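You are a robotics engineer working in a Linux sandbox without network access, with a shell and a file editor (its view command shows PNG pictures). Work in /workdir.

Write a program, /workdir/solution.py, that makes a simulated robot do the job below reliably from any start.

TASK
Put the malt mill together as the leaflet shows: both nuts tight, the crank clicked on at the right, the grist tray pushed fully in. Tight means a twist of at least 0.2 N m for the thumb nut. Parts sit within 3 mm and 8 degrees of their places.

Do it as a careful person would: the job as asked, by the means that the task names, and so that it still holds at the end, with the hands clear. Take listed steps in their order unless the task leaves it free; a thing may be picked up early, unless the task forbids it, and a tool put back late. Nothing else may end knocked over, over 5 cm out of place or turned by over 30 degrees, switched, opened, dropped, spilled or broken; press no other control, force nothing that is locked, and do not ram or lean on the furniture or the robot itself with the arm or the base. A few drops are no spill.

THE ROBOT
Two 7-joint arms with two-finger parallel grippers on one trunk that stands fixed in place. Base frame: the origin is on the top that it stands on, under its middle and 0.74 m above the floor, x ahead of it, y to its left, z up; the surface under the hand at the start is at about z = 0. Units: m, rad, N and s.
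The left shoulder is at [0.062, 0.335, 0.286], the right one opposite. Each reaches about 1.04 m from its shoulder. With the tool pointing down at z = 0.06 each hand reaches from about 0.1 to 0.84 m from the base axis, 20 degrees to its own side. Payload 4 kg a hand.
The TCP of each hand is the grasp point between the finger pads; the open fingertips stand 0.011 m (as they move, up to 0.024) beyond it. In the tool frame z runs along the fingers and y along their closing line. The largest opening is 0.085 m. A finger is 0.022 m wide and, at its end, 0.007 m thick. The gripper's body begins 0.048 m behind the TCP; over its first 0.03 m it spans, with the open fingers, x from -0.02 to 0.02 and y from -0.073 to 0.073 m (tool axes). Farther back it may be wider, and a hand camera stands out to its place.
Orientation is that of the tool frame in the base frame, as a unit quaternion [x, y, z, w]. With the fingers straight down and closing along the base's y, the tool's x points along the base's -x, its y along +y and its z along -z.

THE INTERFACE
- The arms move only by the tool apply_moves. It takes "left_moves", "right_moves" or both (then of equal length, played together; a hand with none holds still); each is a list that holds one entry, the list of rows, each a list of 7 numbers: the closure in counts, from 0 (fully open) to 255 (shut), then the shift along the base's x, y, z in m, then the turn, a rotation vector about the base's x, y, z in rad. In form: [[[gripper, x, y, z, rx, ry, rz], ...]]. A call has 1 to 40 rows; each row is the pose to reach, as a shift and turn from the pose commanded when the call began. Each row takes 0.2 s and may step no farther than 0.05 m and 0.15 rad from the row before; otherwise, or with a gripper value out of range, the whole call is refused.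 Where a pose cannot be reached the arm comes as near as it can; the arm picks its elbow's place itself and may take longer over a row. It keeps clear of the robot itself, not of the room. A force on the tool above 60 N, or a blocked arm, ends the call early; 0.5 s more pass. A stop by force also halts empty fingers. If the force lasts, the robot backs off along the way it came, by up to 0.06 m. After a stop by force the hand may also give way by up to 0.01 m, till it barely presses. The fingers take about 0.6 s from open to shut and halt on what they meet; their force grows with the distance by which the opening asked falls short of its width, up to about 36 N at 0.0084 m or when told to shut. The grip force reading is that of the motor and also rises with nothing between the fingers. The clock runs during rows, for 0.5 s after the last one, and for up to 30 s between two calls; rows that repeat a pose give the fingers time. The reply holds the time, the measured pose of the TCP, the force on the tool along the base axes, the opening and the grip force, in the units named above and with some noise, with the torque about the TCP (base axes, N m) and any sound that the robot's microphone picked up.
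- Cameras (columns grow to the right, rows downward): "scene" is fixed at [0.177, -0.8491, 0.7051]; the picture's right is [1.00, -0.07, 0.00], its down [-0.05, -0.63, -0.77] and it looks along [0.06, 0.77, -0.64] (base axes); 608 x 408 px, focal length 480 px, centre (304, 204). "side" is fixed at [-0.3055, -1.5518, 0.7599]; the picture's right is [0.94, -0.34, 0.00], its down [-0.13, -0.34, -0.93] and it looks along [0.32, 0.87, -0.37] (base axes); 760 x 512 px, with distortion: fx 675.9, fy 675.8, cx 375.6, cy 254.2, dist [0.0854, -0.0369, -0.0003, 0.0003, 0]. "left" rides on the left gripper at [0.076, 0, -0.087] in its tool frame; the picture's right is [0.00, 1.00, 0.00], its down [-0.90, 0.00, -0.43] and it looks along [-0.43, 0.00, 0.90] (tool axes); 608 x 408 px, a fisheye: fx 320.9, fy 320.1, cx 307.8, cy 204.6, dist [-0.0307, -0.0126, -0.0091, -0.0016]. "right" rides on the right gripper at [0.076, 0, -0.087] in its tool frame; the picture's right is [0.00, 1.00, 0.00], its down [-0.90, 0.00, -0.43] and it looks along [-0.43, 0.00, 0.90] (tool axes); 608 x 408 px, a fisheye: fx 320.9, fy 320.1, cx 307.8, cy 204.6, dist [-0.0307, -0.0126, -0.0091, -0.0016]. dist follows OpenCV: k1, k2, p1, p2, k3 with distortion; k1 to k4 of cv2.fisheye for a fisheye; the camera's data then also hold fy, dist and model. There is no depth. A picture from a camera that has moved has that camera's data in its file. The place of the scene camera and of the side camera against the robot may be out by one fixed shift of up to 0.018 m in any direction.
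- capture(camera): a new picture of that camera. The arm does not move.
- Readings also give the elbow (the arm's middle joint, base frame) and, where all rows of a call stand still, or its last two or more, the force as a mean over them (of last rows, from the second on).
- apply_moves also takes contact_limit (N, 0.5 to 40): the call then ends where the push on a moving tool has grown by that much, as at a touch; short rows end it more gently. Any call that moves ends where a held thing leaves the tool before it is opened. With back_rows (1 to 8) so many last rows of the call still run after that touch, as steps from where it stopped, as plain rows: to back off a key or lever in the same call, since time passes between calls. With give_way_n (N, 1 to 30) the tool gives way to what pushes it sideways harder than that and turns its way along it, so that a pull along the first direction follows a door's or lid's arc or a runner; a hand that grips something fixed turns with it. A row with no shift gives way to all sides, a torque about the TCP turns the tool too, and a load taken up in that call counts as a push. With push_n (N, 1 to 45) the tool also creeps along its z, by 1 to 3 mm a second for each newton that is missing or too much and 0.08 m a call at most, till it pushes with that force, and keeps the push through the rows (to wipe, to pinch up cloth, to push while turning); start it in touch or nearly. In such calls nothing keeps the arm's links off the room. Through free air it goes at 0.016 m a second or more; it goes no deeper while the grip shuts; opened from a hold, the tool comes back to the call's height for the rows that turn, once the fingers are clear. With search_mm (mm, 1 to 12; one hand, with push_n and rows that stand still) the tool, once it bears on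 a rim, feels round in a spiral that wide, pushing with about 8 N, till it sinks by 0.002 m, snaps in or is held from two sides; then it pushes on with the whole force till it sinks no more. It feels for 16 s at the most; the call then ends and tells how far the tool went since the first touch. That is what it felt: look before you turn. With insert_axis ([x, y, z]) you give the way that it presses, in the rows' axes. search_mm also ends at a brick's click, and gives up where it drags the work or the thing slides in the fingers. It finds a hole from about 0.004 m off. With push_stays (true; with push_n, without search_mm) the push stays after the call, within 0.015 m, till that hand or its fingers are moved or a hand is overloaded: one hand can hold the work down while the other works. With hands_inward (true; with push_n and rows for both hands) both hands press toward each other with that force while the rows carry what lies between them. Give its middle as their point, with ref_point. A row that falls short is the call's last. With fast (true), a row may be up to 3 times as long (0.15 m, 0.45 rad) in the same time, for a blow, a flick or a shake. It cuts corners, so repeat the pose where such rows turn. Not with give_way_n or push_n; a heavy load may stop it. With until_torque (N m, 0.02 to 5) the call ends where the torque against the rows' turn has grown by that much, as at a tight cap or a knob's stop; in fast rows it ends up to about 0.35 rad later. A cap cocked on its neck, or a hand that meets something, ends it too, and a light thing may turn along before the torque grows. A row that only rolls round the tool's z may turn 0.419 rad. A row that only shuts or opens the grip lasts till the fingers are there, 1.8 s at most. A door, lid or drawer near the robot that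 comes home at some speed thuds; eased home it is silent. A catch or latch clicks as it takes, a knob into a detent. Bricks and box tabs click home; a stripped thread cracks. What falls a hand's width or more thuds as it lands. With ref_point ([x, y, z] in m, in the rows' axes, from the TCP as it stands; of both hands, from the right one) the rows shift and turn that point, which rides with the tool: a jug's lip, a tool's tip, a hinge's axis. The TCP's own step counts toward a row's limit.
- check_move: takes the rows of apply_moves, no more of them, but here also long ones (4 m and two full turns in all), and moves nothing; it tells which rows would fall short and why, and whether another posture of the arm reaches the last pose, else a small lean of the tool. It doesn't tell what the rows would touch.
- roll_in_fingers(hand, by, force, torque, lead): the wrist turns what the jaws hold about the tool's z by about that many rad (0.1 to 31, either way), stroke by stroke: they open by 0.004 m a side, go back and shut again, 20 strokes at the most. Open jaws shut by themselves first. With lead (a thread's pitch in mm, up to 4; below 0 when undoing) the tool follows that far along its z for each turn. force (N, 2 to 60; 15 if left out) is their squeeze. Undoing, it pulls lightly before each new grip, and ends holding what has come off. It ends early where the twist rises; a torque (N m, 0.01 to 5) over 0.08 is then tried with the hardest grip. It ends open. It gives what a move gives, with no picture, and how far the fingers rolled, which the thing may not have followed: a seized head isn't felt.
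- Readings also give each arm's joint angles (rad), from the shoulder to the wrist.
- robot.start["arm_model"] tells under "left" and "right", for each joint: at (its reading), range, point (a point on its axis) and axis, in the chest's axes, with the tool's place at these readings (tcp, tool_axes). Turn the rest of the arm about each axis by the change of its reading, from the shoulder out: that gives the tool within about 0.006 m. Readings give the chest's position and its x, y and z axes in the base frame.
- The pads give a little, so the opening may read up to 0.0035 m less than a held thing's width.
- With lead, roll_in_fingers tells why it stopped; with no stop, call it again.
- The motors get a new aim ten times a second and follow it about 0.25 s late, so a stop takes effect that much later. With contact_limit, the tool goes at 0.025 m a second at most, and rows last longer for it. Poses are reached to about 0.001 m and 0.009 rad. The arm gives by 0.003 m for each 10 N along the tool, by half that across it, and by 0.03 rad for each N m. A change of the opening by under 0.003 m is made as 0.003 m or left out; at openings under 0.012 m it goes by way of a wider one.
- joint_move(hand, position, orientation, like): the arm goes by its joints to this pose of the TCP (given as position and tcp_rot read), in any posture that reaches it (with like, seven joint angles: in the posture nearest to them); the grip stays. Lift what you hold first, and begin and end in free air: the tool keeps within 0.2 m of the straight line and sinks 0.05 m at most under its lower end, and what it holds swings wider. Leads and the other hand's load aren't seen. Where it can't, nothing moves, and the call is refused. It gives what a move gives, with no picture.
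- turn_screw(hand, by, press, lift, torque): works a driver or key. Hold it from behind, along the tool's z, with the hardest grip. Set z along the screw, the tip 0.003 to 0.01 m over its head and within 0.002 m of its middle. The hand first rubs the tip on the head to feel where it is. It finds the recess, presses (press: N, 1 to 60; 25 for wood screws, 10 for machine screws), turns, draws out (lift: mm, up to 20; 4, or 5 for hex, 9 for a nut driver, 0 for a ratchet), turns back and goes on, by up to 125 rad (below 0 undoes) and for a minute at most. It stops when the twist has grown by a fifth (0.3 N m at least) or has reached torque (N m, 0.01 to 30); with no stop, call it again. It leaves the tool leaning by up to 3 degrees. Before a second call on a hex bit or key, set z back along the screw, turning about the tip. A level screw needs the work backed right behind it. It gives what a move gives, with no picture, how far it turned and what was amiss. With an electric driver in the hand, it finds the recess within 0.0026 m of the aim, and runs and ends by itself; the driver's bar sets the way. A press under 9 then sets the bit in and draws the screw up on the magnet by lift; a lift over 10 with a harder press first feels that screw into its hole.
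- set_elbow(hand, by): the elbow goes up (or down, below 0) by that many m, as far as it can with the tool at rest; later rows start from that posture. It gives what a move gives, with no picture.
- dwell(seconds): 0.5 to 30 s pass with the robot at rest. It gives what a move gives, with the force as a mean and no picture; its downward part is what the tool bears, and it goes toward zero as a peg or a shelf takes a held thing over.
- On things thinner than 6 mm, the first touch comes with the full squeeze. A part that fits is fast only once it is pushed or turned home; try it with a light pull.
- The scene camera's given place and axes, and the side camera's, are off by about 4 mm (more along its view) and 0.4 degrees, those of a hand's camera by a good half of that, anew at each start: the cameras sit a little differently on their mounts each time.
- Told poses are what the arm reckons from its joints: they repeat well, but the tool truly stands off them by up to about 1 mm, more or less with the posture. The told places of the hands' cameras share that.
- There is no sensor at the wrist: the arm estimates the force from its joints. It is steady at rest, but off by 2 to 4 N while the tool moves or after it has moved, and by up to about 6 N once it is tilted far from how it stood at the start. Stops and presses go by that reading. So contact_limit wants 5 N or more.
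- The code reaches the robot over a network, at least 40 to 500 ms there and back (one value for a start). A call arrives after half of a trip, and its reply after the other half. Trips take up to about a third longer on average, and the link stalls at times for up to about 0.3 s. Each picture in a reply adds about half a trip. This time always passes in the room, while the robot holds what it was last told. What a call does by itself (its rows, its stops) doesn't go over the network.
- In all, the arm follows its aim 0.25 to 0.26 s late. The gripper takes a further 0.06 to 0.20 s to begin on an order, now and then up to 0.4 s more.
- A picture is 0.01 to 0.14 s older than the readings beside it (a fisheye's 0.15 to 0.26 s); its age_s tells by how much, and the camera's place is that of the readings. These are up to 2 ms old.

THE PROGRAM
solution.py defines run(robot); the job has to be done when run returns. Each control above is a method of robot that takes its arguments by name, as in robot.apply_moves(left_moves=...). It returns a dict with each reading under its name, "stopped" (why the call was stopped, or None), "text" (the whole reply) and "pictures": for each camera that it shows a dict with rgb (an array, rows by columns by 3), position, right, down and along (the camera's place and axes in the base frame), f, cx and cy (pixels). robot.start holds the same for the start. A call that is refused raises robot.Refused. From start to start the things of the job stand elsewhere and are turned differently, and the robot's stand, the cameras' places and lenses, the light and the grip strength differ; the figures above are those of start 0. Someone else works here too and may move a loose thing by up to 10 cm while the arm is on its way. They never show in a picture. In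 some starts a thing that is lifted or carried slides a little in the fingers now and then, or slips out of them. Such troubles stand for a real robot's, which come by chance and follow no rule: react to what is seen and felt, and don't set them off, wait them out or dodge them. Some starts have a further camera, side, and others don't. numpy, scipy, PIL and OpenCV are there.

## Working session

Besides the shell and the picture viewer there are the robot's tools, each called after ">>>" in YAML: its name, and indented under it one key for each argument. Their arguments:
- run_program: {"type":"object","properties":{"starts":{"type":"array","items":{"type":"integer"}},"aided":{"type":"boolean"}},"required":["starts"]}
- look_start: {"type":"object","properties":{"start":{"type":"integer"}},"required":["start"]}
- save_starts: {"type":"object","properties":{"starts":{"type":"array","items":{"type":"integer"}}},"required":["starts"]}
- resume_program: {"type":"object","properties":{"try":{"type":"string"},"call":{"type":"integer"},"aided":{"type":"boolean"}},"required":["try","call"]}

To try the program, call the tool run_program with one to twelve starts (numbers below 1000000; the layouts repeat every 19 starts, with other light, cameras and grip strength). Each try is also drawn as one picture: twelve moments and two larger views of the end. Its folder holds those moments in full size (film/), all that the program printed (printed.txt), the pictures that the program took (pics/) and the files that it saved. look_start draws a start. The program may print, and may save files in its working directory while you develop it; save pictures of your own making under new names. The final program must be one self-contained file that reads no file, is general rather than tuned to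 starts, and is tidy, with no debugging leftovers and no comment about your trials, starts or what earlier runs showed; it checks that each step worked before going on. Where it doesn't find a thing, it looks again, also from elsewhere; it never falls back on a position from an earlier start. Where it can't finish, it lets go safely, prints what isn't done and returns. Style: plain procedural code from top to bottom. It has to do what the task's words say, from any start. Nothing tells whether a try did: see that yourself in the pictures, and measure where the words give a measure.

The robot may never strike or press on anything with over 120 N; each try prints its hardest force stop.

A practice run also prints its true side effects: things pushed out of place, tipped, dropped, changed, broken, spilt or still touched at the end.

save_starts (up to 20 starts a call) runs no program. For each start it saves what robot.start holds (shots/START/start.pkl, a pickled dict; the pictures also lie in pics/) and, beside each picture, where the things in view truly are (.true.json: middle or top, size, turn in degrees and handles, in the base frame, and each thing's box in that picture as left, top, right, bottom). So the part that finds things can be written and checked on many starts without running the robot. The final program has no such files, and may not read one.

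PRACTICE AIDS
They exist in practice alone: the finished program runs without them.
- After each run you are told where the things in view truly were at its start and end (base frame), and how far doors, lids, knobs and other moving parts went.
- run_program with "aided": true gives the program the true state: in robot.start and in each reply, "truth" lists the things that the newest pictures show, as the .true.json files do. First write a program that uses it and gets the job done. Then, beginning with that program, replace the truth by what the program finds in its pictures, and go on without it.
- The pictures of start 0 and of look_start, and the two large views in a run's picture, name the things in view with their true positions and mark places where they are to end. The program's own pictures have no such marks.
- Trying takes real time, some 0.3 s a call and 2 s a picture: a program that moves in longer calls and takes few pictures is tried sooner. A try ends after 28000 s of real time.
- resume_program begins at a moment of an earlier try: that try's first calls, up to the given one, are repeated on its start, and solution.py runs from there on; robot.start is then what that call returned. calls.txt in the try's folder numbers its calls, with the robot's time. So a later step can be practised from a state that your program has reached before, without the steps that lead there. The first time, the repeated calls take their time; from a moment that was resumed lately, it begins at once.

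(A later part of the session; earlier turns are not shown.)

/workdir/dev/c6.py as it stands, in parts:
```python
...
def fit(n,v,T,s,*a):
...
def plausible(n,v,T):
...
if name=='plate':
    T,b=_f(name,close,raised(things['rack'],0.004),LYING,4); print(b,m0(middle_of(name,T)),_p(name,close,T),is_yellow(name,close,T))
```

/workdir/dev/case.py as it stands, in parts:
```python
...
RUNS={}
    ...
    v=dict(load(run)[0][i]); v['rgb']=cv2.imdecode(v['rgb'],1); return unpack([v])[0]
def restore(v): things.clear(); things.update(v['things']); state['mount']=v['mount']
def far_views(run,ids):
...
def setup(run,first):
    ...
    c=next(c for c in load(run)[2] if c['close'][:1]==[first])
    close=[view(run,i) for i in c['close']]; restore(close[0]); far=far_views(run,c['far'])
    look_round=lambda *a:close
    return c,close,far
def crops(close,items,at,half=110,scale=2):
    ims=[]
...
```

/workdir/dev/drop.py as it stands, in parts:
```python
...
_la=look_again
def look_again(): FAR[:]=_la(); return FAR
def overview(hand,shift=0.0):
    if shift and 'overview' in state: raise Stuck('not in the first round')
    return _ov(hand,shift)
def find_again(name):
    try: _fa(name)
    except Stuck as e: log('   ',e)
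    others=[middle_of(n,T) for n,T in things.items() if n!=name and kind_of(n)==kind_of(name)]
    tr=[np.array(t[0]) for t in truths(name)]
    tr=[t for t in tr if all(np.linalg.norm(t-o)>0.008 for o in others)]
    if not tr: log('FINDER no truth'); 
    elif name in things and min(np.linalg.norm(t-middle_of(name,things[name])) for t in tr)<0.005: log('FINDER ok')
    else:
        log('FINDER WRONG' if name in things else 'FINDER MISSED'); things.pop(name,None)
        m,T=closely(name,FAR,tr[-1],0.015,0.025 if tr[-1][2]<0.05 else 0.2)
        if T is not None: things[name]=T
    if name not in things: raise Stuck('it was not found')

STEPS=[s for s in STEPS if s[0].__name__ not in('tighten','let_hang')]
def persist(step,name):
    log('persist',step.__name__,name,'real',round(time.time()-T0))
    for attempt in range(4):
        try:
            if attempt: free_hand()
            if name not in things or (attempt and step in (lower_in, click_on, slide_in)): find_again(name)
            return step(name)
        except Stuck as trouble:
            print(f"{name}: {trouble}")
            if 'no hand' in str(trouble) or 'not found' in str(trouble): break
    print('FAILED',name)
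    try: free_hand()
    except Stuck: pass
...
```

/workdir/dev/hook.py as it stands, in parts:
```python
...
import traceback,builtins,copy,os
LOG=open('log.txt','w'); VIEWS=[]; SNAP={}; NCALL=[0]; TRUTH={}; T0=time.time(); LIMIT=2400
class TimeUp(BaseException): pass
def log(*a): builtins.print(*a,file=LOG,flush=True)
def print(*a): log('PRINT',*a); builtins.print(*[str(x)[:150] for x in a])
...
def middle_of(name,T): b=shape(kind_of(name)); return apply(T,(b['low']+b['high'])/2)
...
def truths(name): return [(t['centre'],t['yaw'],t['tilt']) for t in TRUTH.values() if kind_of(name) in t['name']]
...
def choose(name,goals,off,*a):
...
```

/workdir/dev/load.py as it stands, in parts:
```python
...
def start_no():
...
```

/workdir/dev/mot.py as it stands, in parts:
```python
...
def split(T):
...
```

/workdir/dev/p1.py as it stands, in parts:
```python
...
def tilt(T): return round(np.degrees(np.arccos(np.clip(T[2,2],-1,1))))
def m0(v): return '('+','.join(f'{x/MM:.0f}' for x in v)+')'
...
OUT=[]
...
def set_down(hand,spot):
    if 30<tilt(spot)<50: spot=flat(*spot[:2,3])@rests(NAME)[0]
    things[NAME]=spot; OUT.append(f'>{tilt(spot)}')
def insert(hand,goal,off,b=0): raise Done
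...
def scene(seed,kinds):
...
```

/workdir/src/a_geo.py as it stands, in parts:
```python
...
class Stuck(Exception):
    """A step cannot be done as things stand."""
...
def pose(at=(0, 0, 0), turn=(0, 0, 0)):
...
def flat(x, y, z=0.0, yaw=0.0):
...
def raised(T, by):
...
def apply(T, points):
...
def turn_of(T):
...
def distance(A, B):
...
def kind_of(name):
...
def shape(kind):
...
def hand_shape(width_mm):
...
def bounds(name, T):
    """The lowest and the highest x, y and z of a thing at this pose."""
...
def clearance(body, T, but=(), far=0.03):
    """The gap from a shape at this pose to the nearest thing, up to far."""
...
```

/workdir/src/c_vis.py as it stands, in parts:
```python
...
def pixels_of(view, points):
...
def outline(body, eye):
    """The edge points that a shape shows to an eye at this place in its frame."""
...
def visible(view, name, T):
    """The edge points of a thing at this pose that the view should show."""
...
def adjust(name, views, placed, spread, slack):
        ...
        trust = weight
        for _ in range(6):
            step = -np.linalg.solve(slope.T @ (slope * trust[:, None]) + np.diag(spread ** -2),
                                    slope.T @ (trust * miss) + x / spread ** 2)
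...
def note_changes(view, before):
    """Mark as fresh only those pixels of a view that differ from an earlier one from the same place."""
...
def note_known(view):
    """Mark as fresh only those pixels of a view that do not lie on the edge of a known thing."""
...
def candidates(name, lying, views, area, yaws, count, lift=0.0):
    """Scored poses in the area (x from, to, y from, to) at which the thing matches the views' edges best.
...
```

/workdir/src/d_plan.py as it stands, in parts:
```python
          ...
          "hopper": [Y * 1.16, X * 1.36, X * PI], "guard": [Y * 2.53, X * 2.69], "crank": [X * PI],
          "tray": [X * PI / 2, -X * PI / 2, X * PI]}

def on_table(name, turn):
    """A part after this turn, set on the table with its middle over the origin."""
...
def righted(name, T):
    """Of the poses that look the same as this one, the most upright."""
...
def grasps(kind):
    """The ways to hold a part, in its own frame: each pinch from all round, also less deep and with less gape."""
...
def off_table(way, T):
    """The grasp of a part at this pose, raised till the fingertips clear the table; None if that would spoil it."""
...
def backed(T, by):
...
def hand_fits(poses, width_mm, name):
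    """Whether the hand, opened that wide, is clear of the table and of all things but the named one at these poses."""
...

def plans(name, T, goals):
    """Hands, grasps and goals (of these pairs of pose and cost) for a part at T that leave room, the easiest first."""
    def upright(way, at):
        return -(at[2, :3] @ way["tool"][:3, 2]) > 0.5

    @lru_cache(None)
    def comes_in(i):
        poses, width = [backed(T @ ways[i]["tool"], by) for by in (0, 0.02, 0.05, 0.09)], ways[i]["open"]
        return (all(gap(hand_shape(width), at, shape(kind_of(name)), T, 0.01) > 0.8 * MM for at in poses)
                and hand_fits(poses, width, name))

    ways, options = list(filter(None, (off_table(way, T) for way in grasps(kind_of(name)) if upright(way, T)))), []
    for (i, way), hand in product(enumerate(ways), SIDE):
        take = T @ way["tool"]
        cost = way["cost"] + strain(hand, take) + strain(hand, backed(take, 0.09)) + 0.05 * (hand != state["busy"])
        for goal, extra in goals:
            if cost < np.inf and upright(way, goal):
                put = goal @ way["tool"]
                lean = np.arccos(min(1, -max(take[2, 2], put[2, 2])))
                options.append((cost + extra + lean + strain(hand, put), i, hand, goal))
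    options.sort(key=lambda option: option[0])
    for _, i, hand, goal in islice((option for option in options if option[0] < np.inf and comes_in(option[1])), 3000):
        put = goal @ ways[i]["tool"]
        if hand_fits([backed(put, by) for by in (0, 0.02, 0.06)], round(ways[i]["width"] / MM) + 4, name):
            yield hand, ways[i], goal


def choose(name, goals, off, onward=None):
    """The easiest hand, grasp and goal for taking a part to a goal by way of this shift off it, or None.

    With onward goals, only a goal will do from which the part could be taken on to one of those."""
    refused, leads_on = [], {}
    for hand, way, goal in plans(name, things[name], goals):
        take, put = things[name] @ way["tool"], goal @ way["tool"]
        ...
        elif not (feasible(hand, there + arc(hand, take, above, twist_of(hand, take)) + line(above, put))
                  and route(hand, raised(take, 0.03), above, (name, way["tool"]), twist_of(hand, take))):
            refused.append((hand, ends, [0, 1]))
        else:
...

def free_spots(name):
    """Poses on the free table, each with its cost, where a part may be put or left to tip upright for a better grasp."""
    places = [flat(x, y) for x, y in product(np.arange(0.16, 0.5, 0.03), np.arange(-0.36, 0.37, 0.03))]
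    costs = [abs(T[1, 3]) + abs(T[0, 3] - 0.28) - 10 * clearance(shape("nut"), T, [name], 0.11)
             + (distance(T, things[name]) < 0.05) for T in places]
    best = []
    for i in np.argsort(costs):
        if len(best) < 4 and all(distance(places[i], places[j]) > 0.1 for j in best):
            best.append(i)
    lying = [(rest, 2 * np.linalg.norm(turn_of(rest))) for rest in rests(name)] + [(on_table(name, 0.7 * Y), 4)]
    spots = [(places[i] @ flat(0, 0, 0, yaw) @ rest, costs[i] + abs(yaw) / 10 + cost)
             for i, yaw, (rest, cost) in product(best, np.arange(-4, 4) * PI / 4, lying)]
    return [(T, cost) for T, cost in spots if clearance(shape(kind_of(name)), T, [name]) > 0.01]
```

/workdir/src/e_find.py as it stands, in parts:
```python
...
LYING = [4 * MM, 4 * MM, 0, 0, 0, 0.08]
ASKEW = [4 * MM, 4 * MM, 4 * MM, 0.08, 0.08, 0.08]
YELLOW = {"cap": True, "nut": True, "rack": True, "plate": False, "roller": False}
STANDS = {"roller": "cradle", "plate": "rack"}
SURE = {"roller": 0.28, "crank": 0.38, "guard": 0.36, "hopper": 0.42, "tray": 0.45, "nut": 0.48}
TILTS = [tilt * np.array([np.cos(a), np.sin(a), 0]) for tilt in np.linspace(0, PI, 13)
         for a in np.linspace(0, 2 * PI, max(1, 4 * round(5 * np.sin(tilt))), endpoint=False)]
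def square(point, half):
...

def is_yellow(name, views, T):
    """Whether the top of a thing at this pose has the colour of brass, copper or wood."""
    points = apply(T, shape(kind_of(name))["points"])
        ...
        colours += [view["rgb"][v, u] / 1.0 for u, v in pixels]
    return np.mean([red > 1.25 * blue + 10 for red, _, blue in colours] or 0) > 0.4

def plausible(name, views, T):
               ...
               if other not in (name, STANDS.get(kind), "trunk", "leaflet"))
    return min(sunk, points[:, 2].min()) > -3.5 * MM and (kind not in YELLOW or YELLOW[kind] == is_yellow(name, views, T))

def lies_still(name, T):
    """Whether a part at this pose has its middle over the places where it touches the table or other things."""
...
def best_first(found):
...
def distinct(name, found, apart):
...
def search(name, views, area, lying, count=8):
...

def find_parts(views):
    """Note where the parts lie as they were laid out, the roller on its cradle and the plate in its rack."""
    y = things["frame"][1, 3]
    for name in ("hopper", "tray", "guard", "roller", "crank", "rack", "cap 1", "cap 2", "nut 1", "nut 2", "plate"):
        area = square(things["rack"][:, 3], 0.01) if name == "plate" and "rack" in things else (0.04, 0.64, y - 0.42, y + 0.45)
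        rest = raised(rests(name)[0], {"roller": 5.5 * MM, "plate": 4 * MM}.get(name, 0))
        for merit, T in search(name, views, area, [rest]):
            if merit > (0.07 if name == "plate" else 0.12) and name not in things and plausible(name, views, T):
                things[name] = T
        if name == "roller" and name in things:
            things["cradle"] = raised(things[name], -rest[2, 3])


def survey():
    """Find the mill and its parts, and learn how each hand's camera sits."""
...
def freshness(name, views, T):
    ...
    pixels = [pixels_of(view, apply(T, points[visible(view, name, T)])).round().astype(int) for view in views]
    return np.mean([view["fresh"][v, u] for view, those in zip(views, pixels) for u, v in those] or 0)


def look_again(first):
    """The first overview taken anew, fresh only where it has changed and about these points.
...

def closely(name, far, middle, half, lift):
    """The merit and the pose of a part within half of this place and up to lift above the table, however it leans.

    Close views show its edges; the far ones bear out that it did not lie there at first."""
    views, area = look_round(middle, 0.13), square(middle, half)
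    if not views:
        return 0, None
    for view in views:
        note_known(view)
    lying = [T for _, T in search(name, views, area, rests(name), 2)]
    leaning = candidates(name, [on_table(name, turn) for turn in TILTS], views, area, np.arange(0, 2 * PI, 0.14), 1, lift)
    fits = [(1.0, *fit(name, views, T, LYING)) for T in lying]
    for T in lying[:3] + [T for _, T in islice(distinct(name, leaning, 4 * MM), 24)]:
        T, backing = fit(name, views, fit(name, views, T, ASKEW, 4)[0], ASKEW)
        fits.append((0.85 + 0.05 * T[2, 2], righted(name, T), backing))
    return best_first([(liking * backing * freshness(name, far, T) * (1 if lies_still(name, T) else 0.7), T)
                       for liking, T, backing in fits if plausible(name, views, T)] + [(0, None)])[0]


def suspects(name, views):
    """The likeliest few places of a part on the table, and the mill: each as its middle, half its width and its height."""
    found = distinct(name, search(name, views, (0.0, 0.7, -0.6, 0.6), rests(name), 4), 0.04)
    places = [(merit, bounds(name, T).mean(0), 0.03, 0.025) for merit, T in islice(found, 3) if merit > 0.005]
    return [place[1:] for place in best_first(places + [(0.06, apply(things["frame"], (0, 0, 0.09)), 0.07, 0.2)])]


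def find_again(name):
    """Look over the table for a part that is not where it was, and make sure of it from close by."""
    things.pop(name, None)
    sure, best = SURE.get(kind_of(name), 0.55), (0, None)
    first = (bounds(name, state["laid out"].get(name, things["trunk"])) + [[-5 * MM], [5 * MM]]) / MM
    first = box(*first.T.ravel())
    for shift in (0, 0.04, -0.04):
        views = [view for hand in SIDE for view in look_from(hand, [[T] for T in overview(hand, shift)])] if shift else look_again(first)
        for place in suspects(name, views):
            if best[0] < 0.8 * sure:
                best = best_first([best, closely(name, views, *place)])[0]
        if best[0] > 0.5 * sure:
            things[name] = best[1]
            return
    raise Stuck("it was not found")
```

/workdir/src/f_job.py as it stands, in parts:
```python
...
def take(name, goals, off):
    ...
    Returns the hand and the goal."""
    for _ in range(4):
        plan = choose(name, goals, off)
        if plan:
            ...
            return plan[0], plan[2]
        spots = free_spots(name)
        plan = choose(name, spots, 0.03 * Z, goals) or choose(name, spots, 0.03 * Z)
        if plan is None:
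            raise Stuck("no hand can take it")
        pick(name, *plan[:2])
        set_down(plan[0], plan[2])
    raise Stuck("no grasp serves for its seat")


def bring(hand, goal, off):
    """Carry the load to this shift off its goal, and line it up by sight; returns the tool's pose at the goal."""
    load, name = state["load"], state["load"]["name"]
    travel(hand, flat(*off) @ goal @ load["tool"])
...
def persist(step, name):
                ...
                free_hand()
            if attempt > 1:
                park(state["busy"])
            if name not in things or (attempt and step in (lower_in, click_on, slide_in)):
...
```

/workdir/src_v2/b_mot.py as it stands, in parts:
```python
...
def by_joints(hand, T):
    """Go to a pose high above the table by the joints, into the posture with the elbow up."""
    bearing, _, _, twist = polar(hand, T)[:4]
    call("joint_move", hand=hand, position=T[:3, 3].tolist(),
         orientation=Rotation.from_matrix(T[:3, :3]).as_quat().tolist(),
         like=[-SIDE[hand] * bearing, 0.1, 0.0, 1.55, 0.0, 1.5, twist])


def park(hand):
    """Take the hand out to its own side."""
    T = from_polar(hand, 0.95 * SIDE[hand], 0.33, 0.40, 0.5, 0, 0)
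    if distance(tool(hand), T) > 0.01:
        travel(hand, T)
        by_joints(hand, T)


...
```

```bash
cd /workdir; cp -r src src_v3; python3 - <<'E'
import re
def sub(f,a,b):
    s=open(f).read(); assert s.count(a)==1,(f,a,s.count(a)); open(f,'w').write(s.replace(a,b))
f='src/b_mot.py'
sub(f,'''    """Go to a pose high above the table by the joints, into the posture with the elbow up."""
    bearing, _, _, twist = polar(hand, T)[:4]
    call("joint_move", hand=hand, position=T[:3, 3].tolist(),
         orientation=Rotation.from_matrix(T[:3, :3]).as_quat().tolist(),
         like=[-SIDE[hand] * bearing, 0.1, 0.0, 1.55, 0.0, 1.5, twist])


def park(hand):
    """Take the hand out to its own side."""
    T = from_polar(hand, 0.95 * SIDE[hand], 0.33, 0.40, 0.5, 0, 0)
    if distance(tool(hand), T) > 0.01:
        travel(hand, T)
        by_joints(hand, T)
''','''    """Go to a pose high above the table by the joints, into the posture with the elbow up; returns whether it could."""
    bearing, _, _, twist = polar(hand, T)[:4]
    try:
        return not call("joint_move", hand=hand, position=T[:3, 3].tolist(),
                        orientation=Rotation.from_matrix(T[:3, :3]).as_quat().tolist(),
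                        like=[-SIDE[hand] * bearing, 0.1, 0.0, 1.55, 0.0, 1.5, twist])["stopped"]
    except state["robot"].Refused:
        return False


def parked(hand, lean=0.0):
    bearing = 0.95 * SIDE[hand]
    return from_polar(hand, bearing, 0.33, 0.40, 0.5, lean * np.sin(bearing), -lean * np.cos(bearing))


def park(hand):
    """Take the hand out to its own side. A wrist that has turned over is set right with the tool pointing outward."""
    if distance(tool(hand), parked(hand)) > 0.01:
        travel(hand, parked(hand))
        for lean in (0, 0.6, 1.1):
            move(hand, parked(hand, lean))
            if by_joints(hand, parked(hand, lean)):
                break
        move(hand, parked(hand))
''')
f='src/f_job.py'
sub(f,'''            if attempt > 1:
                park(state["busy"])''','''            if attempt > 1 or abs(reading(state["busy"], "joint angles")[4]) > 1.8:
                park(state["busy"])''')
f='src/e_find.py'
sub(f,'''    return min(sunk, points[:, 2].min()) > -3.5 * MM and (kind not in YELLOW or YELLOW[kind] == is_yellow(name, views, T))''',
'''    least, most = YELLOW.get(kind, (0, 1))
    return sunk > -3.5 * MM and points[:, 2].min() > -1.8 * MM and least <= yellow_share(name, views, T) <= most''')
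sub(f,'''def is_yellow(name, views, T):
    """Whether the top of a thing at this pose has the colour of brass, copper or wood."""''','''def yellow_share(name, views, T):
    """How much of the top of a thing at this pose has the colour of brass, copper or wood."""''')
sub(f,'''for red, _, blue in colours] or 0) > 0.4''','''for red, _, blue in colours] or 0)''')
sub(f,'''YELLOW = {"cap": True, "nut": True, "rack": True, "plate": False, "roller": False}''','''YELLOW = {"cap": (0.4, 1), "nut": (0.4, 1), "rack": (0.4, 1), "plate": (0, 0.8), "roller": (0, 0.4)}''')
sub(f,'''for T in lying[:3] + [T''','''for T in lying + [T''')
sub(f,'''"tray": 0.45, "nut": 0.48}''','''"tray": 0.45, "plate": 0.45, "nut": 0.48}''')
E
cat > dev/p3.py <<'E'
exec(open('/workdir/dev/p1.py').read().split("if __name__")[0])
step=scene(37,[]); name=NAME
for k in (1,2):
  T=things[name]=flat(0.25,0.15)@rests(name)[k]
  for way in grasps('guard'):
    if -(T[2,:3]@way['tool'][:3,2])>0.3 and way['width']<0.004 and way['cost']<1.6:
        w=off_table(way,T)
        if w is None: continue
        g=[gap(hand_shape(w['open']),backed(T@w['tool'],b),shape('guard'),T,0.01) for b in (0,.02,.05)]
        print(k,180-tilt(T@w['tool']),round(apply(T@w['tool'],hand_shape(w['open'])['skin'])[:,2].min()/MM,1),np.round(np.array(g)/MM,1),m0(w['tool'][:3,3]),w['tool'][:3,2].round(2))
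E
python3 dev/p3.py | awk 'NR%2' | head -40; sed -i 's/is_yellow/yellow_share/' dev/c6.py; python3 dev/c6.py 027_start124 22 | head -4; python3 dev/s1.py 027_start129
```

```text
1 58 -5.1 [-17.   -5.1  -0.6] (13,7,-7) [ 0.92 -0.38  0.  ]
1 55 -5.1 [-10.3  -6.    1.4] (13,0,-5) [ 1. -0. -0.]
1 58 -5.1 [-17.   -5.1  -0.6] (13,-7,-7) [ 0.92  0.38 -0.  ]
1 56 -5.1 [-12.8  -6.    0.4] (13,-4,-6) [0.98 0.2  0.  ]
1 56 -5.1 [-12.8  -6.    0.4] (13,4,-6) [ 0.98 -0.2   0.  ]
1 71 4.2 [ 8.  8. 10.] (-48,16,1) [ 0.56 -0.83 -0.  ]
1 61 23.6 [ 8.  8. 10.] (-53,11,1) [ 0.83 -0.56 -0.  ]
1 56 28.1 [ 8.   8.7 10. ] (-56,4,2) [ 0.98 -0.2   0.  ]
1 56 28.1 [ 8.   8.7 10. ] (-56,-4,2) [0.98 0.2  0.  ]
1 61 23.6 [ 8.  8. 10.] (-53,-11,1) [0.83 0.56 0.  ]
1 71 8.1 [ 8.  8. 10.] (-48,-16,1) [ 0.56  0.83 -0.  ]
1 66 17.5 [ 8.  8. 10.] (-51,-14,2) [0.71 0.71 0.  ]
1 58 26.8 [ 8.  8. 10.] (-55,-7,2) [0.92 0.38 0.  ]
1 55 29.3 [ 8. 10. 10.] (-56,0,1) [ 1.  0. -0.]
1 58 26.8 [ 8.  8. 10.] (-55,7,2) [ 0.92 -0.38 -0.  ]
1 66 17.5 [ 8.  8. 10.] (-51,14,2) [ 0.71 -0.71  0.  ]
1 66 -0.1 [ 5.1  5.1 10. ] (-16,69,-1) [ 0.71 -0.71  0.  ]
1 58 5.6 [8. 8. 8.] (-18,62,2) [ 0.92 -0.38  0.  ]
1 55 8.1 [8. 8. 8.] (-19,55,2) [ 1. -0. -0.]
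1 58 5.6 [6.6 8.  8. ] (-18,48,2) [ 0.92  0.38 -0.  ]
1 66 -0.1 [-8.7  3.1  5.1] (-16,41,-1) [0.71 0.71 0.  ]
1 61 2.3 [-1.3  8.   8. ] (-16,44,2) [ 0.83  0.56 -0.  ]
1 56 6.8 [8. 8. 8.] (-19,51,1) [0.98 0.2  0.  ]
1 56 6.8 [8. 8. 8.] (-19,59,1) [ 0.98 -0.2   0.  ]
1 61 2.3 [ 8.  8. 10.] (-16,66,2) [ 0.83 -0.56  0.  ]
1 66 -0.1 [-10.3   3.1   5.1] (-16,-41,-1) [ 0.71 -0.71  0.  ]
1 58 5.6 [6.6 8.  8. ] (-18,-48,2) [ 0.92 -0.38  0.  ]
1 55 8.1 [8. 8. 8.] (-19,-55,2) [ 1. -0. -0.]
1 58 5.6 [8. 8. 8.] (-18,-62,2) [ 0.92  0.38 -0.  ]
1 66 -0.1 [ 5.1  5.1 10. ] (-16,-69,-1) [0.71 0.71 0.  ]
1 61 2.3 [ 8.  8. 10.] (-16,-66,2) [ 0.83  0.56 -0.  ]
1 56 6.8 [8. 8. 8.] (-19,-59,1) [0.98 0.2  0.  ]
1 56 6.8 [8. 8. 8.] (-19,-51,1) [ 0.98 -0.2   0.  ]
1 61 2.3 [-1.3  8.   8. ] (-16,-44,2) [ 0.83 -0.56  0.  ]
2 64 4.0 [5.1 8.  8. ] (37,19,2) [ 0. -1. -0.]
2 66 -0.3 [-5.   5.8  5.8] (30,19,-1) [ 0.38 -0.92  0.  ]
2 69 -0.3 [ 1.  1. 10.] (48,19,-6) [-0.56 -0.83  0.  ]
2 65 1.3 [5.5 8.  8. ] (41,19,2) [-0.2  -0.98 -0.  ]
2 66 -0.3 [-5.   5.8  5.8] (30,19,-1) [ 0.38 -0.92  0.  ]
2 64 4.0 [5.1 8.  8. ] (37,19,2) [ 0. -1. -0.]
0.15808325002095813
(0.21665784696757134, '(223,-212,23)', 10, np.False_, True, np.float64(-4.5))
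(0.1759238796128493, '(224,-213,40)', 14, np.True_, True, np.float64(11.9))
(0.17591305009817831, '(206,-212,28)', 28, np.True_, True, np.float64(0.9))
027_start129 20s ho25/8 tr27/9 gu37/8 ro18/9 cr25/7 ra42/0 ca44/0 ca44/10 nu48/0 nu48/0 pl10/0!ERR11 le0/0 fr0/0
```

```bash
cd /workdir; cat > dev/ed.py <<'E'
def sub(f,a,b):
    f='/workdir/src/'+f if '/' not in f else f
    s=open(f).read(); assert s.count(a)==1,(f,a,s.count(a)); open(f,'w').write(s.replace(a,b))
def subdef(f,name,new):
    import re
    f='/workdir/src/'+f
    s=open(f).read(); m=re.search(rf'^def {name}\(.*?(?=^\S|\Z)',s,re.S|re.M) if 0 else None
    i=s.index(f'\ndef {name}(')+1; lines=s[i:].split('\n'); n=1
    while n<len(lines) and (not lines[n] or lines[n][0]==' '): n+=1
    while not lines[n-1]: n-=1
    open(f,'w').write(s[:i]+new.strip('\n')+'\n'+'\n'.join(lines[n:]))
E
python3 - <<'E'
exec(open('/workdir/dev/ed.py').read())
f='e_find.py'
subdef(f,'find_parts','''
def find_parts(views):
    """Note where the parts lie as they were laid out, the roller on its cradle and the plate in its rack."""
    y = things["frame"][1, 3]
    for name in ("hopper", "tray", "guard", "roller", "crank", "rack", "cap 1", "cap 2", "nut 1", "nut 2"):
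        rest = raised(rests(name)[0], 5.5 * MM * (name == "roller"))
        for merit, T in search(name, views, (0.04, 0.64, y - 0.42, y + 0.45), [rest]):
            if merit > 0.12 and name not in things and plausible(name, views, T):
                things[name] = T
        if name == "roller" and name in things:
            things["cradle"] = raised(things[name], -rest[2, 3])
        if name == "rack" and name in things:
            things["plate"] = raised(things[name], 4 * MM)
''')
subdef(f,'look_again','''
def look_again():
    """The first overview taken anew, fresh only where it has changed. Parts that were knocked about are noted anew."""
    views = []
    for before in sorted(state["overview"], key=lambda view: view["hand"] != state["busy"]):
        for view in look_from(before["hand"], [[before["tool"]]]):
            note_changes(view, before)
            views.append(view)
    moved = [name for name, T in things.items() if kind_of(name) in PINCHES and T[2, 3] < 0.06
             and freshness(name, views, T) > 0.6]
    for name, was in [(name, things.pop(name)) for name in moved]:
        for merit, T in search(name, views, square(was[:, 3], 0.2), [flat(*-was[:2, 3]) @ was] + rests(name), 3):
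            if merit > 0.1 and name not in things and plausible(name, views, T):
                things[name] = T
    return views


def rounds_for(name):
    """Ever new sets of views over the table, fresh where a missing part may show in them."""
    if name in state["laid out"]:
        first = box(*((bounds(name, state["laid out"][name]) / MM + [[-5], [5]]).T.ravel()))
        views = look_again()
        for view in views:
            cv2.fillConvexPoly(view["fresh"], cv2.convexHull(pixels_of(view, first).round().astype(np.int32)), 1)
        yield views
    for shift in (0.04, -0.04):
        views = [view for hand in SIDE for view in look_from(hand, [[T] for T in overview(hand, shift)])]
        for view in views:
            note_known(view)
        yield views
''')
subdef(f,'closely','''
def closely(name, far, middle, half, lift):
    """The merit and the pose of a part within half of this place and up to lift above the table, however it leans.

    Close views show its edges; the far ones bear out that it did not lie there at first."""
    views, area, level = look_round(middle, 0.13), square(middle, half), rests(name)
    if not views:
        return 0, None
    for view in views:
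        note_known(view)
    lying = [T for _, T in search(name, views, area, level, 2)]
    found = candidates(name, level + [on_table(name, turn) for turn in TILTS], views, area, np.arange(0, 2 * PI, 0.14), 1, lift)
    leaning = found[:len(level)] + list(islice(distinct(name, found[len(level):], 4 * MM), 24))
    fits = [(1.0, *fit(name, views, T, LYING)) for T in lying]
    for T in lying[:3] + [T for _, T in leaning]:
        T, backing = fit(name, views, fit(name, views, T, ASKEW, 4)[0], ASKEW)
        fits.append((0.85 + 0.05 * T[2, 2], righted(name, T), backing))
    return best_first([(liking * backing * freshness(name, far, T) * (1 if lies_still(name, T) else 0.7), T)
                       for liking, T, backing in fits if plausible(name, views, T)] + [(0, None)])[0]
''')
subdef(f,'suspects','''
def suspects(name, views):
    """The likeliest few places of a part on the table, and the mill: each as its middle, half its width and its height."""
    found = [(merit, T) for merit, T in search(name, views, (0.0, 0.7, -0.6, 0.6), rests(name), 4)
             if merit > 0.005 and all(gap(shape(kind_of(name)), T, shape(kind), things[kind], 0) > -0.01
                                      for kind in ("wall", "pipework"))]
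    places = [(merit, bounds(name, T).mean(0), 0.03, 0.025) for merit, T in islice(distinct(name, found, 0.04), 3)]
    return [place[1:] for place in best_first(places + [(0.06, apply(things["frame"], (0, 0, 0.09)), 0.07, 0.2)])]
''')
subdef(f,'find_again','''
def find_again(name):
    """Look over the table for a part that is not where it was, and make sure of it from close by."""
    things.pop(name, None)
    sure, best = SURE.get(kind_of(name), 0.55), (0, None)
    for views in rounds_for(name):
        for place in suspects(name, views):
            if best[0] < 0.8 * sure:
                best = best_first([best, closely(name, views, *place)])[0]
        if best[0] > 0.5 * sure:
            things[name] = best[1]
            return
    raise Stuck("it was not found")
''')
sub(f,'''for u, v in those] or 0)''','''for u, v in those] or not views)''')
E
python3 dev/c6.py 027_start124 22 | head -3;  python3 dev/c6.py 027_start127 31 | head -1; sed -n '/^def freshness/,/^def look_again/p' src/e_find.py
```

```text
0.15808325002095813
(0.21665784696757134, '(223,-212,23)', 10, np.False_, True, np.float64(-4.5))
(0.1759238796128493, '(224,-213,40)', 14, np.True_, True, np.float64(11.9))
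0.50545186
def freshness(name, views, T):
    """The share of the edges of a thing at this pose that fall on fresh pixels."""
    points = shape(kind_of(name))["points"]
    pixels = [pixels_of(view, apply(T, points[visible(view, name, T)])).round().astype(int) for view in views]
    return np.mean([view["fresh"][v, u] for view, those in zip(views, pixels) for u, v in those] or not views)


def look_again():
```

```bash
cd /workdir; cat > dev/c7.py <<'E'
exec(open('/workdir/dev/case.py').read().split("if __name__")[0])
run=sys.argv[1]; c,close,far=setup(run,int(sys.argv[2])); name=c['name']
area=square(c['place'][0],0.03)
for mask in (0,1):
    if mask:
        for v in close: note_known(v)
    for s,T in candidates(name,rests(name)[:1],close,area,np.arange(0,2*PI,0.14),3,0.025):
        U,b=fit(name,close,fit(name,close,T,ASKEW,4)[0],ASKEW); print(round(s,2),m0(T[:3,3]),round(np.degrees(turn_of(T)[2])),'->',round(b,2),m0(U[:3,3]),tilt(U))
T,b=fit(name,close,raised(things['rack'],0.004),ASKEW,4); print(b,m0(T[:3,3]),tilt(T),np.degrees(turn_of(T)))
body=shape(name); i=outline(body,np.array([0,0,2.])); print(len(i),np.unique((body['points'][i][:,2]/MM).round(),return_counts=True))
for v in close: v['rgb']=(v['rgb']*(0.4+0.6*v['fresh'][...,None])).astype(np.uint8)
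cv2.imwrite('/workdir/pics/v.png',crops(close,[(name,T)],c['place'][0],80,3))
E
python3 dev/c7.py 027_start124 22
```

```text
0.48 (200,-206,15) 8 -> 0.18 (202,-206,15) 3
0.47 (233,-211,15) -176 -> 0.3 (228,-209,25) 8
0.43 (218,-211,15) 0 -> 0.42 (216,-211,12) 1
0.38 (190,-206,0) 0 -> 0.1 (189,-207,-3) 1
0.33 (190,-221,0) 0 -> 0.08 (189,-221,-3) 1
0.32 (235,-211,20) 0 -> 0.1 (235,-211,25) 5
0.3613484161707656 (215,-213,3) 0 [-0.0788  0.2979  0.1614]
178 (array([ 0.,  1.,  4.,  7., 10., 13., 16., 19., 22., 25., 28., 30., 31., 34., 37., 40., 43., 45., 48., 51., 54., 56.]), array([48,  4,  4,  4,  4,  4,  4,  4,  4,  4,  4, 24,  4,  4,  4,  4,  4,  4,  4,  4,  4, 30]))
```

View /workdir/pics/v.png

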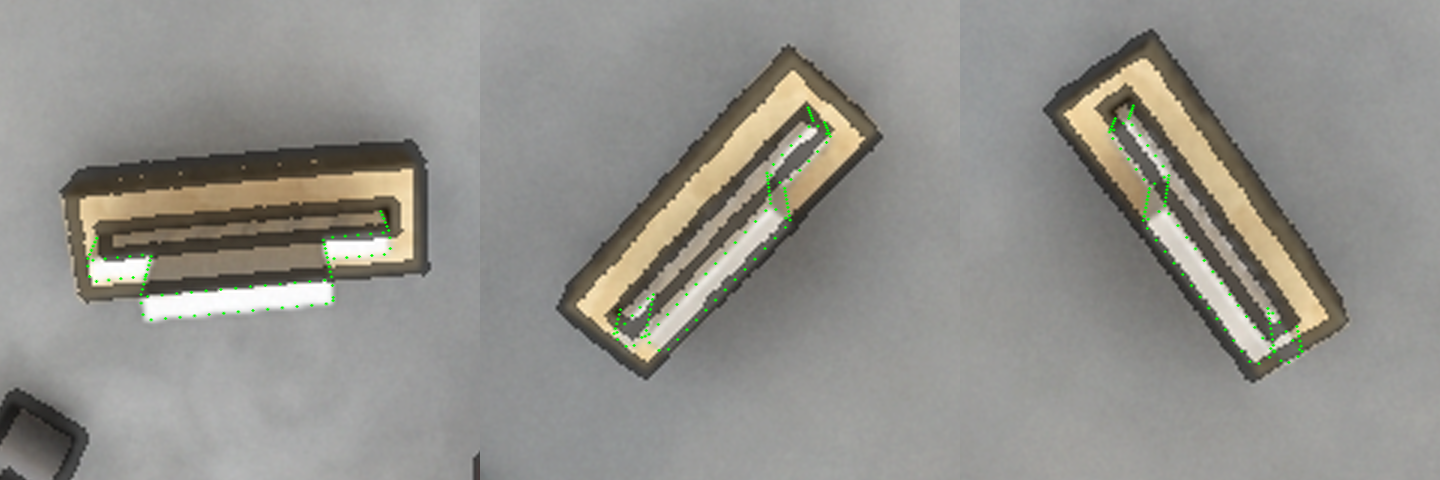

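```bash
cd /workdir; python3 - <<'E'
exec(open('/workdir/dev/ed.py').read())
subdef('c_vis.py','note_known','''
def note_known(views, but=None):
    """Mark as fresh only those pixels of the views that do not lie on the edge of a known thing, but for the named one."""
    for view in views:
        view["fresh"][:] = 1
        for name in set(things) - {but}:
            body, index = shape(kind_of(name)), visible(view, name, things[name])
            ends = body["points"][index, None] + np.array([[-2 * MM], [2 * MM]]) * body["along"][index, None]
            cv2.polylines(view["fresh"], pixels_of(view, apply(things[name], ends)).round().astype(np.int32), False, 0, 3)
''')
f='e_find.py'
sub(f,'''        for view in views:
            note_known(view)
        yield views''','''        note_known(views)
        yield views''')
subdef(f,'closely','''
def closely(name, far, middle, half, lift):
    """The merit and the pose of a part within half of this place and up to lift above the table, however it leans.

    Close views show its edges; the far ones bear out that it did not lie there at first."""
    def rated(T, spread):
        T, backing = fit(name, views, T, spread)
        T = righted(name, T)
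        liking = (1 if spread is LYING else 0.85 + 0.05 * T[2, 2]) * (1 if lies_still(name, T) else 0.7)
        return plausible(name, views, T) * liking * backing * freshness(name, far, T), T

    views, area, level = look_round(middle, 0.13), square(middle, half), rests(name)
    if not views:
        return 0, None
    note_known(views)
    lying = [T for _, T in search(name, views, area, level, 2)]
    found = candidates(name, level + [on_table(name, turn) for turn in TILTS], views, area, np.arange(0, 2 * PI, 0.14), 1, lift)
    leaning = lying[:3] + [T for _, T in found[:len(level)] + list(islice(distinct(name, found[len(level):], 4 * MM), 24))]
    leaning = [rated(fit(name, views, T, ASKEW, 4)[0], ASKEW) for T in leaning]
    finalists = [(T, LYING) for _, T in islice(distinct(name, [rated(T, LYING) for T in lying], MM), 2)]
    finalists += [(T, ASKEW) for _, T in islice(distinct(name, leaning, 2 * MM), 4)]
    finalists += [(T, LYING) for other, T in state["laid out"].items() if other == name and distance(T, pose(middle)) < 0.05]
    found = []
    for things[name], spread in finalists:
        note_known(views, name)
        found.append(rated(things.pop(name), spread))
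    return best_first(found)[0]
''')
sub('/workdir/dev/case.py','''def restore(v): things.clear(); things.update(v['things']); state['mount']=v['mount']''','''def restore(v): things.clear(); things.update(v['things']); state['mount']=v['mount']; state['laid out']=next(iter(RUNS.values()))[0][12]['things']''')
sub('/workdir/dev/case.py','''far=far_views(run,c['far'])''','''far=far_views(run,c['far'])
    if c['name'] in state['laid out']:
        first=box(*((bounds(c['name'],state['laid out'][c['name']])/MM+[[-5],[5]]).T.ravel()))
        for v in far: cv2.fillConvexPoly(v['fresh'],cv2.convexHull(pixels_of(v,first).round().astype(np.int32)),1)''')
E
python3 dev/case.py 027_start124 22 25 027_start127 31 027_start121 37 40 & (ONLY=1 python3 dev/cases.py 0 1 026_start110 026_start118 | paste -sd';' | fold -w 230); wait
```

```text
027_start124 22 plate (213,-211,28) -> 0.51 ('(215,-212,32)', 0) truth [] 6s
027_start124 25 plate (396,-326,3) -> 0.11 ('(380,-327,41)', 111) truth [] 6s
027_start127 31 nut 1 (415,121,7) -> 0.51 ('(415,120,7)', 180) truth [] 4s
027_start121 37 nut 2 (351,113,7) -> 0.37 ('(349,112,12)', 88) truth [] 4s
027_start121 40 nut 2 (412,-234,13) -> 0.23 ('(397,-222,19)', 75) truth [] 4s
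start110 19 roller  0.29 ok;start110 29 plate  0.61 ok;start110 39 plate  0.63 ok;start110 54 cap 1  0.71 ok;start110 67 cap 2  0.63 ok;start110 77 cap 2  0.58 ok;start110 90 nut 1  0.77 ok;start110 103 nut 2  0.62 ok;start110 113
 nut 2  0.68 ok;start110 126 hopper  0.64 ok;start110 129 hopper  0.65 ok;start110 138 hopper  0.62 ok;start110 151 hopper  0.66 ok;start110 193 guard  0.43 ok;start110 196 guard  0.44 ok;start110 234 crank  0.48 ok;start110 246 c
rank  0.44 ok;start110 259 tray  0.48 ok;start118 25 roller  0.32 ok;start118 28 roller  0.35 ok;start118 38 roller  0.35 ok;start118 54 plate  0.55 ok;start118 82 plate  0.52 ok;start118 121 cap 1 mill 0.01 WRONG (327,121,229) 61
 truth (424,75,35) 112;start118 124 cap 1  0.38 WRONG (431,81,33) 76 truth (424,75,35) 112;start118 147 nut 1  0.53 ok;start118 166 nut 2  0.66 ok;start118 179 hopper mill 0.25 ok;start118 198 hopper  0.47 ok;start118 223 hopper m
ill 0.30 ok;start118 233 guard mill 0.37 ok;start118 245 guard mill 0.34 ok;start118 257 guard mill 0.36 ok;start118 269 guard mill 0.31 ok
```

```bash
cd /workdir; python3 - <<'E'
exec(open('/workdir/dev/ed.py').read())
sub('e_find.py','''    for things[name], spread in finalists:
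        note_known(views, name)
        found.append(rated(things.pop(name), spread))''','''    for T, spread in finalists:
        things[name] = T
        note_known(views, name)
        del things[name]
        found.append(rated(T, spread))''')
f='d_plan.py'
sub(f,'''"tray": [X * PI / 2, -X * PI / 2, X * PI]}''','''"tray": [X * PI / 2, -X * PI / 2, Y * PI / 2, X * PI]}''')
subdef(f,'plans','''
def plans(name, T, goals):
    """Hands, grasps and goals (of these pairs of pose and cost) for a part at T that leave room, the easiest first."""
    def upright(way, row):
        return row[:3] @ way["tool"][:3, 2] < -0.5

    @lru_cache(None)
    def over_table(i, *row):
        hand = apply(ways[i]["tool"], hand_shape(round(ways[i]["width"] / MM) + 4)["skin"])
        return upright(ways[i], np.array(row)) and (hand @ row[:3]).min() + row[3] > 0.8 * MM

    @lru_cache(None)
    def comes_in(i):
        poses, width = [backed(T @ ways[i]["tool"], by) for by in (0, 0.02, 0.05, 0.09)], ways[i]["open"]
        return (all(gap(hand_shape(width), at, shape(kind_of(name)), T, 0.01) > 0.8 * MM for at in poses)
                and hand_fits(poses, width, name))

    ways, options = list(filter(None, (off_table(way, T) for way in grasps(kind_of(name)) if upright(way, T[2])))), []
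    rows = [tuple(goal[2].round(5)) for goal, _ in goals]
    for (i, way), hand in product(enumerate(ways), SIDE):
        take = T @ way["tool"]
        cost = way["cost"] + strain(hand, take) + strain(hand, backed(take, 0.09)) + 0.05 * (hand != state["busy"])
        for (goal, extra), row in zip(goals, rows):
            if cost < np.inf and over_table(i, *row):
                put = goal @ way["tool"]
                lean = np.arccos(min(1, -max(take[2, 2], put[2, 2])))
                options.append((cost + extra + lean + strain(hand, put), i, hand, goal))
    options.sort(key=lambda option: option[0])
    for _, i, hand, goal in islice((option for option in options if option[0] < np.inf and comes_in(option[1])), 3000):
        put = goal @ ways[i]["tool"]
        if hand_fits([backed(put, by) for by in (0, 0.02, 0.06)], round(ways[i]["width"] / MM) + 4, name):
            yield hand, ways[i], goal
''')
sub(f,'''                  and route(hand, raised(take, 0.03), above, (name, way["tool"]), twist_of(hand, take))):''',
'''                  and route(hand, raised(take, 0.03), above, (name, way["tool"]), twist_of(hand, take))
                  and route(hand, backed(put, 0.07), parked(hand), twist=twist_of(hand, put))):''')
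subdef(f,'free_spots','''
def free_spots(name):
    """Poses on the free table, each with its cost, where a part may be put or left to tip over for a better grasp."""
    places = [flat(x, y) for x, y in product(np.arange(0.16, 0.5, 0.03), np.arange(-0.36, 0.37, 0.03))]
    away = [distance(T, things[name]) for T in places]
    costs = [abs(T[1, 3]) + abs(T[0, 3] - 0.28) - 10 * clearance(shape("nut"), T, [name], 0.11) + way / 2 + (way < 0.05)
             for T, way in zip(places, away)]
    best = []
    for i in np.argsort(costs):
        if len(best) < 4 and all(distance(places[i], places[j]) > 0.1 for j in best):
            best.append(i)
    lying = [(rest, 2 * np.linalg.norm(turn_of(rest))) for rest in rests(name)]
    lying += [(raised(rest, 8 * MM), cost + 1.5) for rest, cost in lying[:2]] + [(on_table(name, 0.7 * Y), 4)]
    spots = [(places[i] @ flat(0, 0, 0, yaw) @ rest, costs[i] + abs(yaw) / 10 + cost)
             for i, yaw, (rest, cost) in product(best, np.arange(-4, 4) * PI / 4, lying)]
    return [(T, cost) for T, cost in spots if clearance(shape(kind_of(name)), T, [name]) > 0.01]
''')
f='f_job.py'
sub(f,'''        set_down(plan[0], plan[2])
    raise''','''        set_down(plan[0], plan[2])
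        if not any(np.allclose(plan[2][2], rest[2]) for rest in rests(name)):
            merit, T = closely(name, [], bounds(name, things.pop(name)).mean(0), 0.04, 0)
            if merit < 0.5 * SURE.get(kind_of(name), 0.55):
                raise Stuck("it is not where it was put")
            things[name] = T
    raise''')
sub('/workdir/dev/p1.py','''    if 30<tilt(spot)<50: spot=flat(*spot[:2,3])@rests(NAME)[0]
    things[NAME]=spot; OUT.append(f'>{tilt(spot)}')''','''    OUT.append(f'>{tilt(spot)}'+'+'*int(bounds(NAME,spot)[0,2]>0.004))
    if 30<tilt(spot)<50: spot=flat(*spot[:2,3])@rests(NAME)[0]
    things[NAME]=LAST[0]=raised(spot,-bounds(NAME,spot)[0,2])
LAST=[0]
def closely(*a): return 1,LAST[0]''')
E
(for s in 4 16 32 41 1020 1034; do python3 dev/p1.py $s 1; done) & (python3 dev/p1.py 2000 12 tray nut plate); wait
```

```text
2000 nut 2 0 (166,144) hopper 69 rw25l0 ok 2s
2001 nut 1 0 (277,65) frame 59 rw25l0 ok 2s
4 tray 180 (291,-372) pipework 49 rw8l34 >90 lw8l45 ok 5s
2002 tray 0 (296,-281) rack 16 lw8l0 ok 2s
16 nut 2 180 (267,3) frame 20 rw25l0 >180 rw25l56 >90+ rw25l34 ok 26s
2003 nut 1 180 (461,209) leaflet 20 lw25l0 >180 rw25l34 >90 rw25l34 ok 28s
2004 nut 2 90 (503,66) leaflet 10 rw25l0 >90 rw25l45 ok 5s
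2005 nut 2 90 (329,159) frame 14 lw25l45 ok 2s
2006 tray 90 (345,-193) rack 44 lw8l45 ok 5s
2007 tray 0 (236,-239) rack 35 lw8l0 >0 lw8l0 ok 12s
2008 tray 90 (304,-136) crank 30 rw8l0 >90 lw8l45 >0 rw8l0 ok 10s
2009 plate 90 (355,-137) frame 3 rw71l11 >90 lw40l56 ok 5s
2010 plate 180 (290,-12) rack 1 lw5l34 >90 rw5l56 ok 7s
32 plate 180 (344,-140) frame 22 rw5l0 >180 rw71l45 >90+ lw40l0 >90 lw40l56 ok 48s
2011 nut 2 90 (385,47) frame 2 rw25l23 >90 rw25l45 ok 5s
41 tray 180 (327,-357) pipework 16 lw8l45 >90 rw58l45 >0 rw8l0 ok 10s
1020 nut 2 180 (303,-142) rack 12 rw25l0 >180 rw25l56 >90+ lw25l34 ok 30s
1034 tray 180 (349,-242) cradle 20 rw8l0 >180 rw58l0 >180 rw58l0 >180 rw58l0 >180 STUCK no grasp serves for its seat 54s
```

```bash
cd /workdir; python3 - <<'E'
exec(open('/workdir/dev/ed.py').read())
f='f_job.py'
sub(f,'''    for _ in range(4):
        plan = choose(name, goals, off)''','''    for _ in range(6):
        plan = choose(name, goals, off)''')
sub(f,'''        spots = free_spots(name)
        plan = choose(name, spots, 0.03 * Z, goals) or choose(name, spots, 0.03 * Z)
''','''        spots, up = free_spots(name), 0.03 * Z
        straighter = [spot for spot in spots if spot[0][2, 2] > things[name][2, 2] + 0.3]
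        plan = (choose(name, spots, up, goals)
                or straighter and (choose(name, straighter, up) or choose(name, spots, up, straighter))
                or choose(name, spots, up))
''')
E
cat > dev/drop.py <<'E'
# development: lets chosen parts go in mid-carry
import random
RND=random.Random(start_no()*7+SEED); DROPPED=set(); WHEN={}
_play=play
def play(hand,poses,**o):
    L=state['load']
    if L and L['name'] in DROP and L['name'] not in DROPPED and not o:
        n=L['name']; when=WHEN.setdefault(n,'lift' if RND.random()<LIFT else 'way')
        far=len(poses)>8 and distance(poses[0],poses[-1])>0.08
        if far or when=='lift':
            DROPPED.add(n)
            k=RND.randint(0,min(30,len(poses)-3)) if far else RND.randint(1,3)
            rows=rows_for(hand,poses[:min(40,k+4)])
            rows=rows[:next((i for i,r in enumerate(rows) if np.linalg.norm(r[4:])>2.9),len(rows))]; k=min(k,len(rows)-1)
            for r in rows[k:]: r[0]=closure_for(L['width']+0.005)
            call('apply_moves',**{f'{hand}_moves':[rows]}); state['closure'][hand]=rows[-1][0]
            T=poses[k]@inv(L['tool'])
            rows=[[255,0,0,0,0,0,0]]; call('apply_moves',**{f'{hand}_moves':[rows]}); state['closure'][hand]=255.0
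            log('DROP',n,f'{when} row {k}/{len(poses)} from',m0(T[:3,3]))
            return 'the held thing left the tool'
    return _play(hand,poses,**o)

_fa=find_again; FAR=[]
_rf=rounds_for
def rounds_for(name):
    FAR[:]=next(_rf(name)); yield FAR
def find_again(name):
    try: _fa(name)
    except Stuck as e: log('   ',e)
    others=[middle_of(n,T) for n,T in things.items() if n!=name and kind_of(n)==kind_of(name)]
    tr=[(np.array(t[0]),t[2]) for t in truths(name)]
    tr=[t for t in tr if all(np.linalg.norm(t[0]-o)>0.008 for o in others)]
    if not tr: log('FINDER no truth'); 
    elif name in things and any(np.linalg.norm(t-middle_of(name,things[name]))<0.005 and (abs(tl-tilt(things[name]))<20 or kind_of(name) in('roller','cap','crank')) for t,tl in tr): log('FINDER ok',tr[-1][1])
    else:
        log('FINDER WRONG' if name in things else 'FINDER MISSED',m0(tr[-1][0]),tr[-1][1]); things.pop(name,None)
        m,T=closely(name,[],tr[-1][0],0.015,0.025 if tr[-1][0][2]<0.05 else 0.2)
        if T is not None and m>0.15: things[name]=T
    if name not in things: raise Stuck('it was not found')

STEPS=[s for s in STEPS if s[0].__name__ not in('tighten','let_hang')]
NEEDS={'crank':['roller'],'cap 1':['roller'],'cap 2':['roller'],'nut 1':['cap 1','cap 2'],'nut 2':['cap 1','cap 2'],'hopper':['cap 1','cap 2'],'guard':['hopper']}; BAD=set()
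def persist(step,name):
    log('persist',step.__name__,name,'real',round(time.time()-T0))
    if name in BAD or BAD&set(NEEDS.get(name,[])): BAD.add(name); return
    for attempt in range(4):
        try:
            if attempt: free_hand()
            if attempt > 1 or abs(reading(state["busy"], "joint angles")[4]) > 1.8: park(state["busy"])
            if name not in things or (attempt and step in (lower_in, click_on, slide_in)): find_again(name)
            return step(name)
        except Stuck as trouble:
            print(f"{name}: {trouble}")
            if 'no hand' in str(trouble) or 'not found' in str(trouble): break
    print('FAILED',name); BAD.add(name)
    try: free_hand()
    except Stuck: pass
def print(*a):
    log('PRINT',*a)
    if 'slipped' not in str(a[0]): builtins.print(*[str(x)[:110] for x in a])
E
sed -i 's/LIMIT=2400/LIMIT=3000/' dev/hook.py
cat > solution.py <<'E'
exec(open('/workdir/dev/hook.py').read())
DROP={'roller','plate','cap 1','cap 2','nut 1','nut 2','hopper','guard','crank','tray'}; SEED=1; LIFT=0.3
exec(open('/workdir/dev/drop.py').read())
E
python3 dev/p1.py 1034 1; free -m
```

```text
1034 tray 180 (349,-242) cradle 20 lw58l0 >180 lw8l45 >90 rw8l0 >90 rw8l0 >90 rw8l0 >90 rw8l0 >90 STUCK no grasp serves for its seat 41s
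               total        used        free      shared  buff/cache   available
Mem:            3984         375        3477          13         375        3609
Swap:              0           0           0
```

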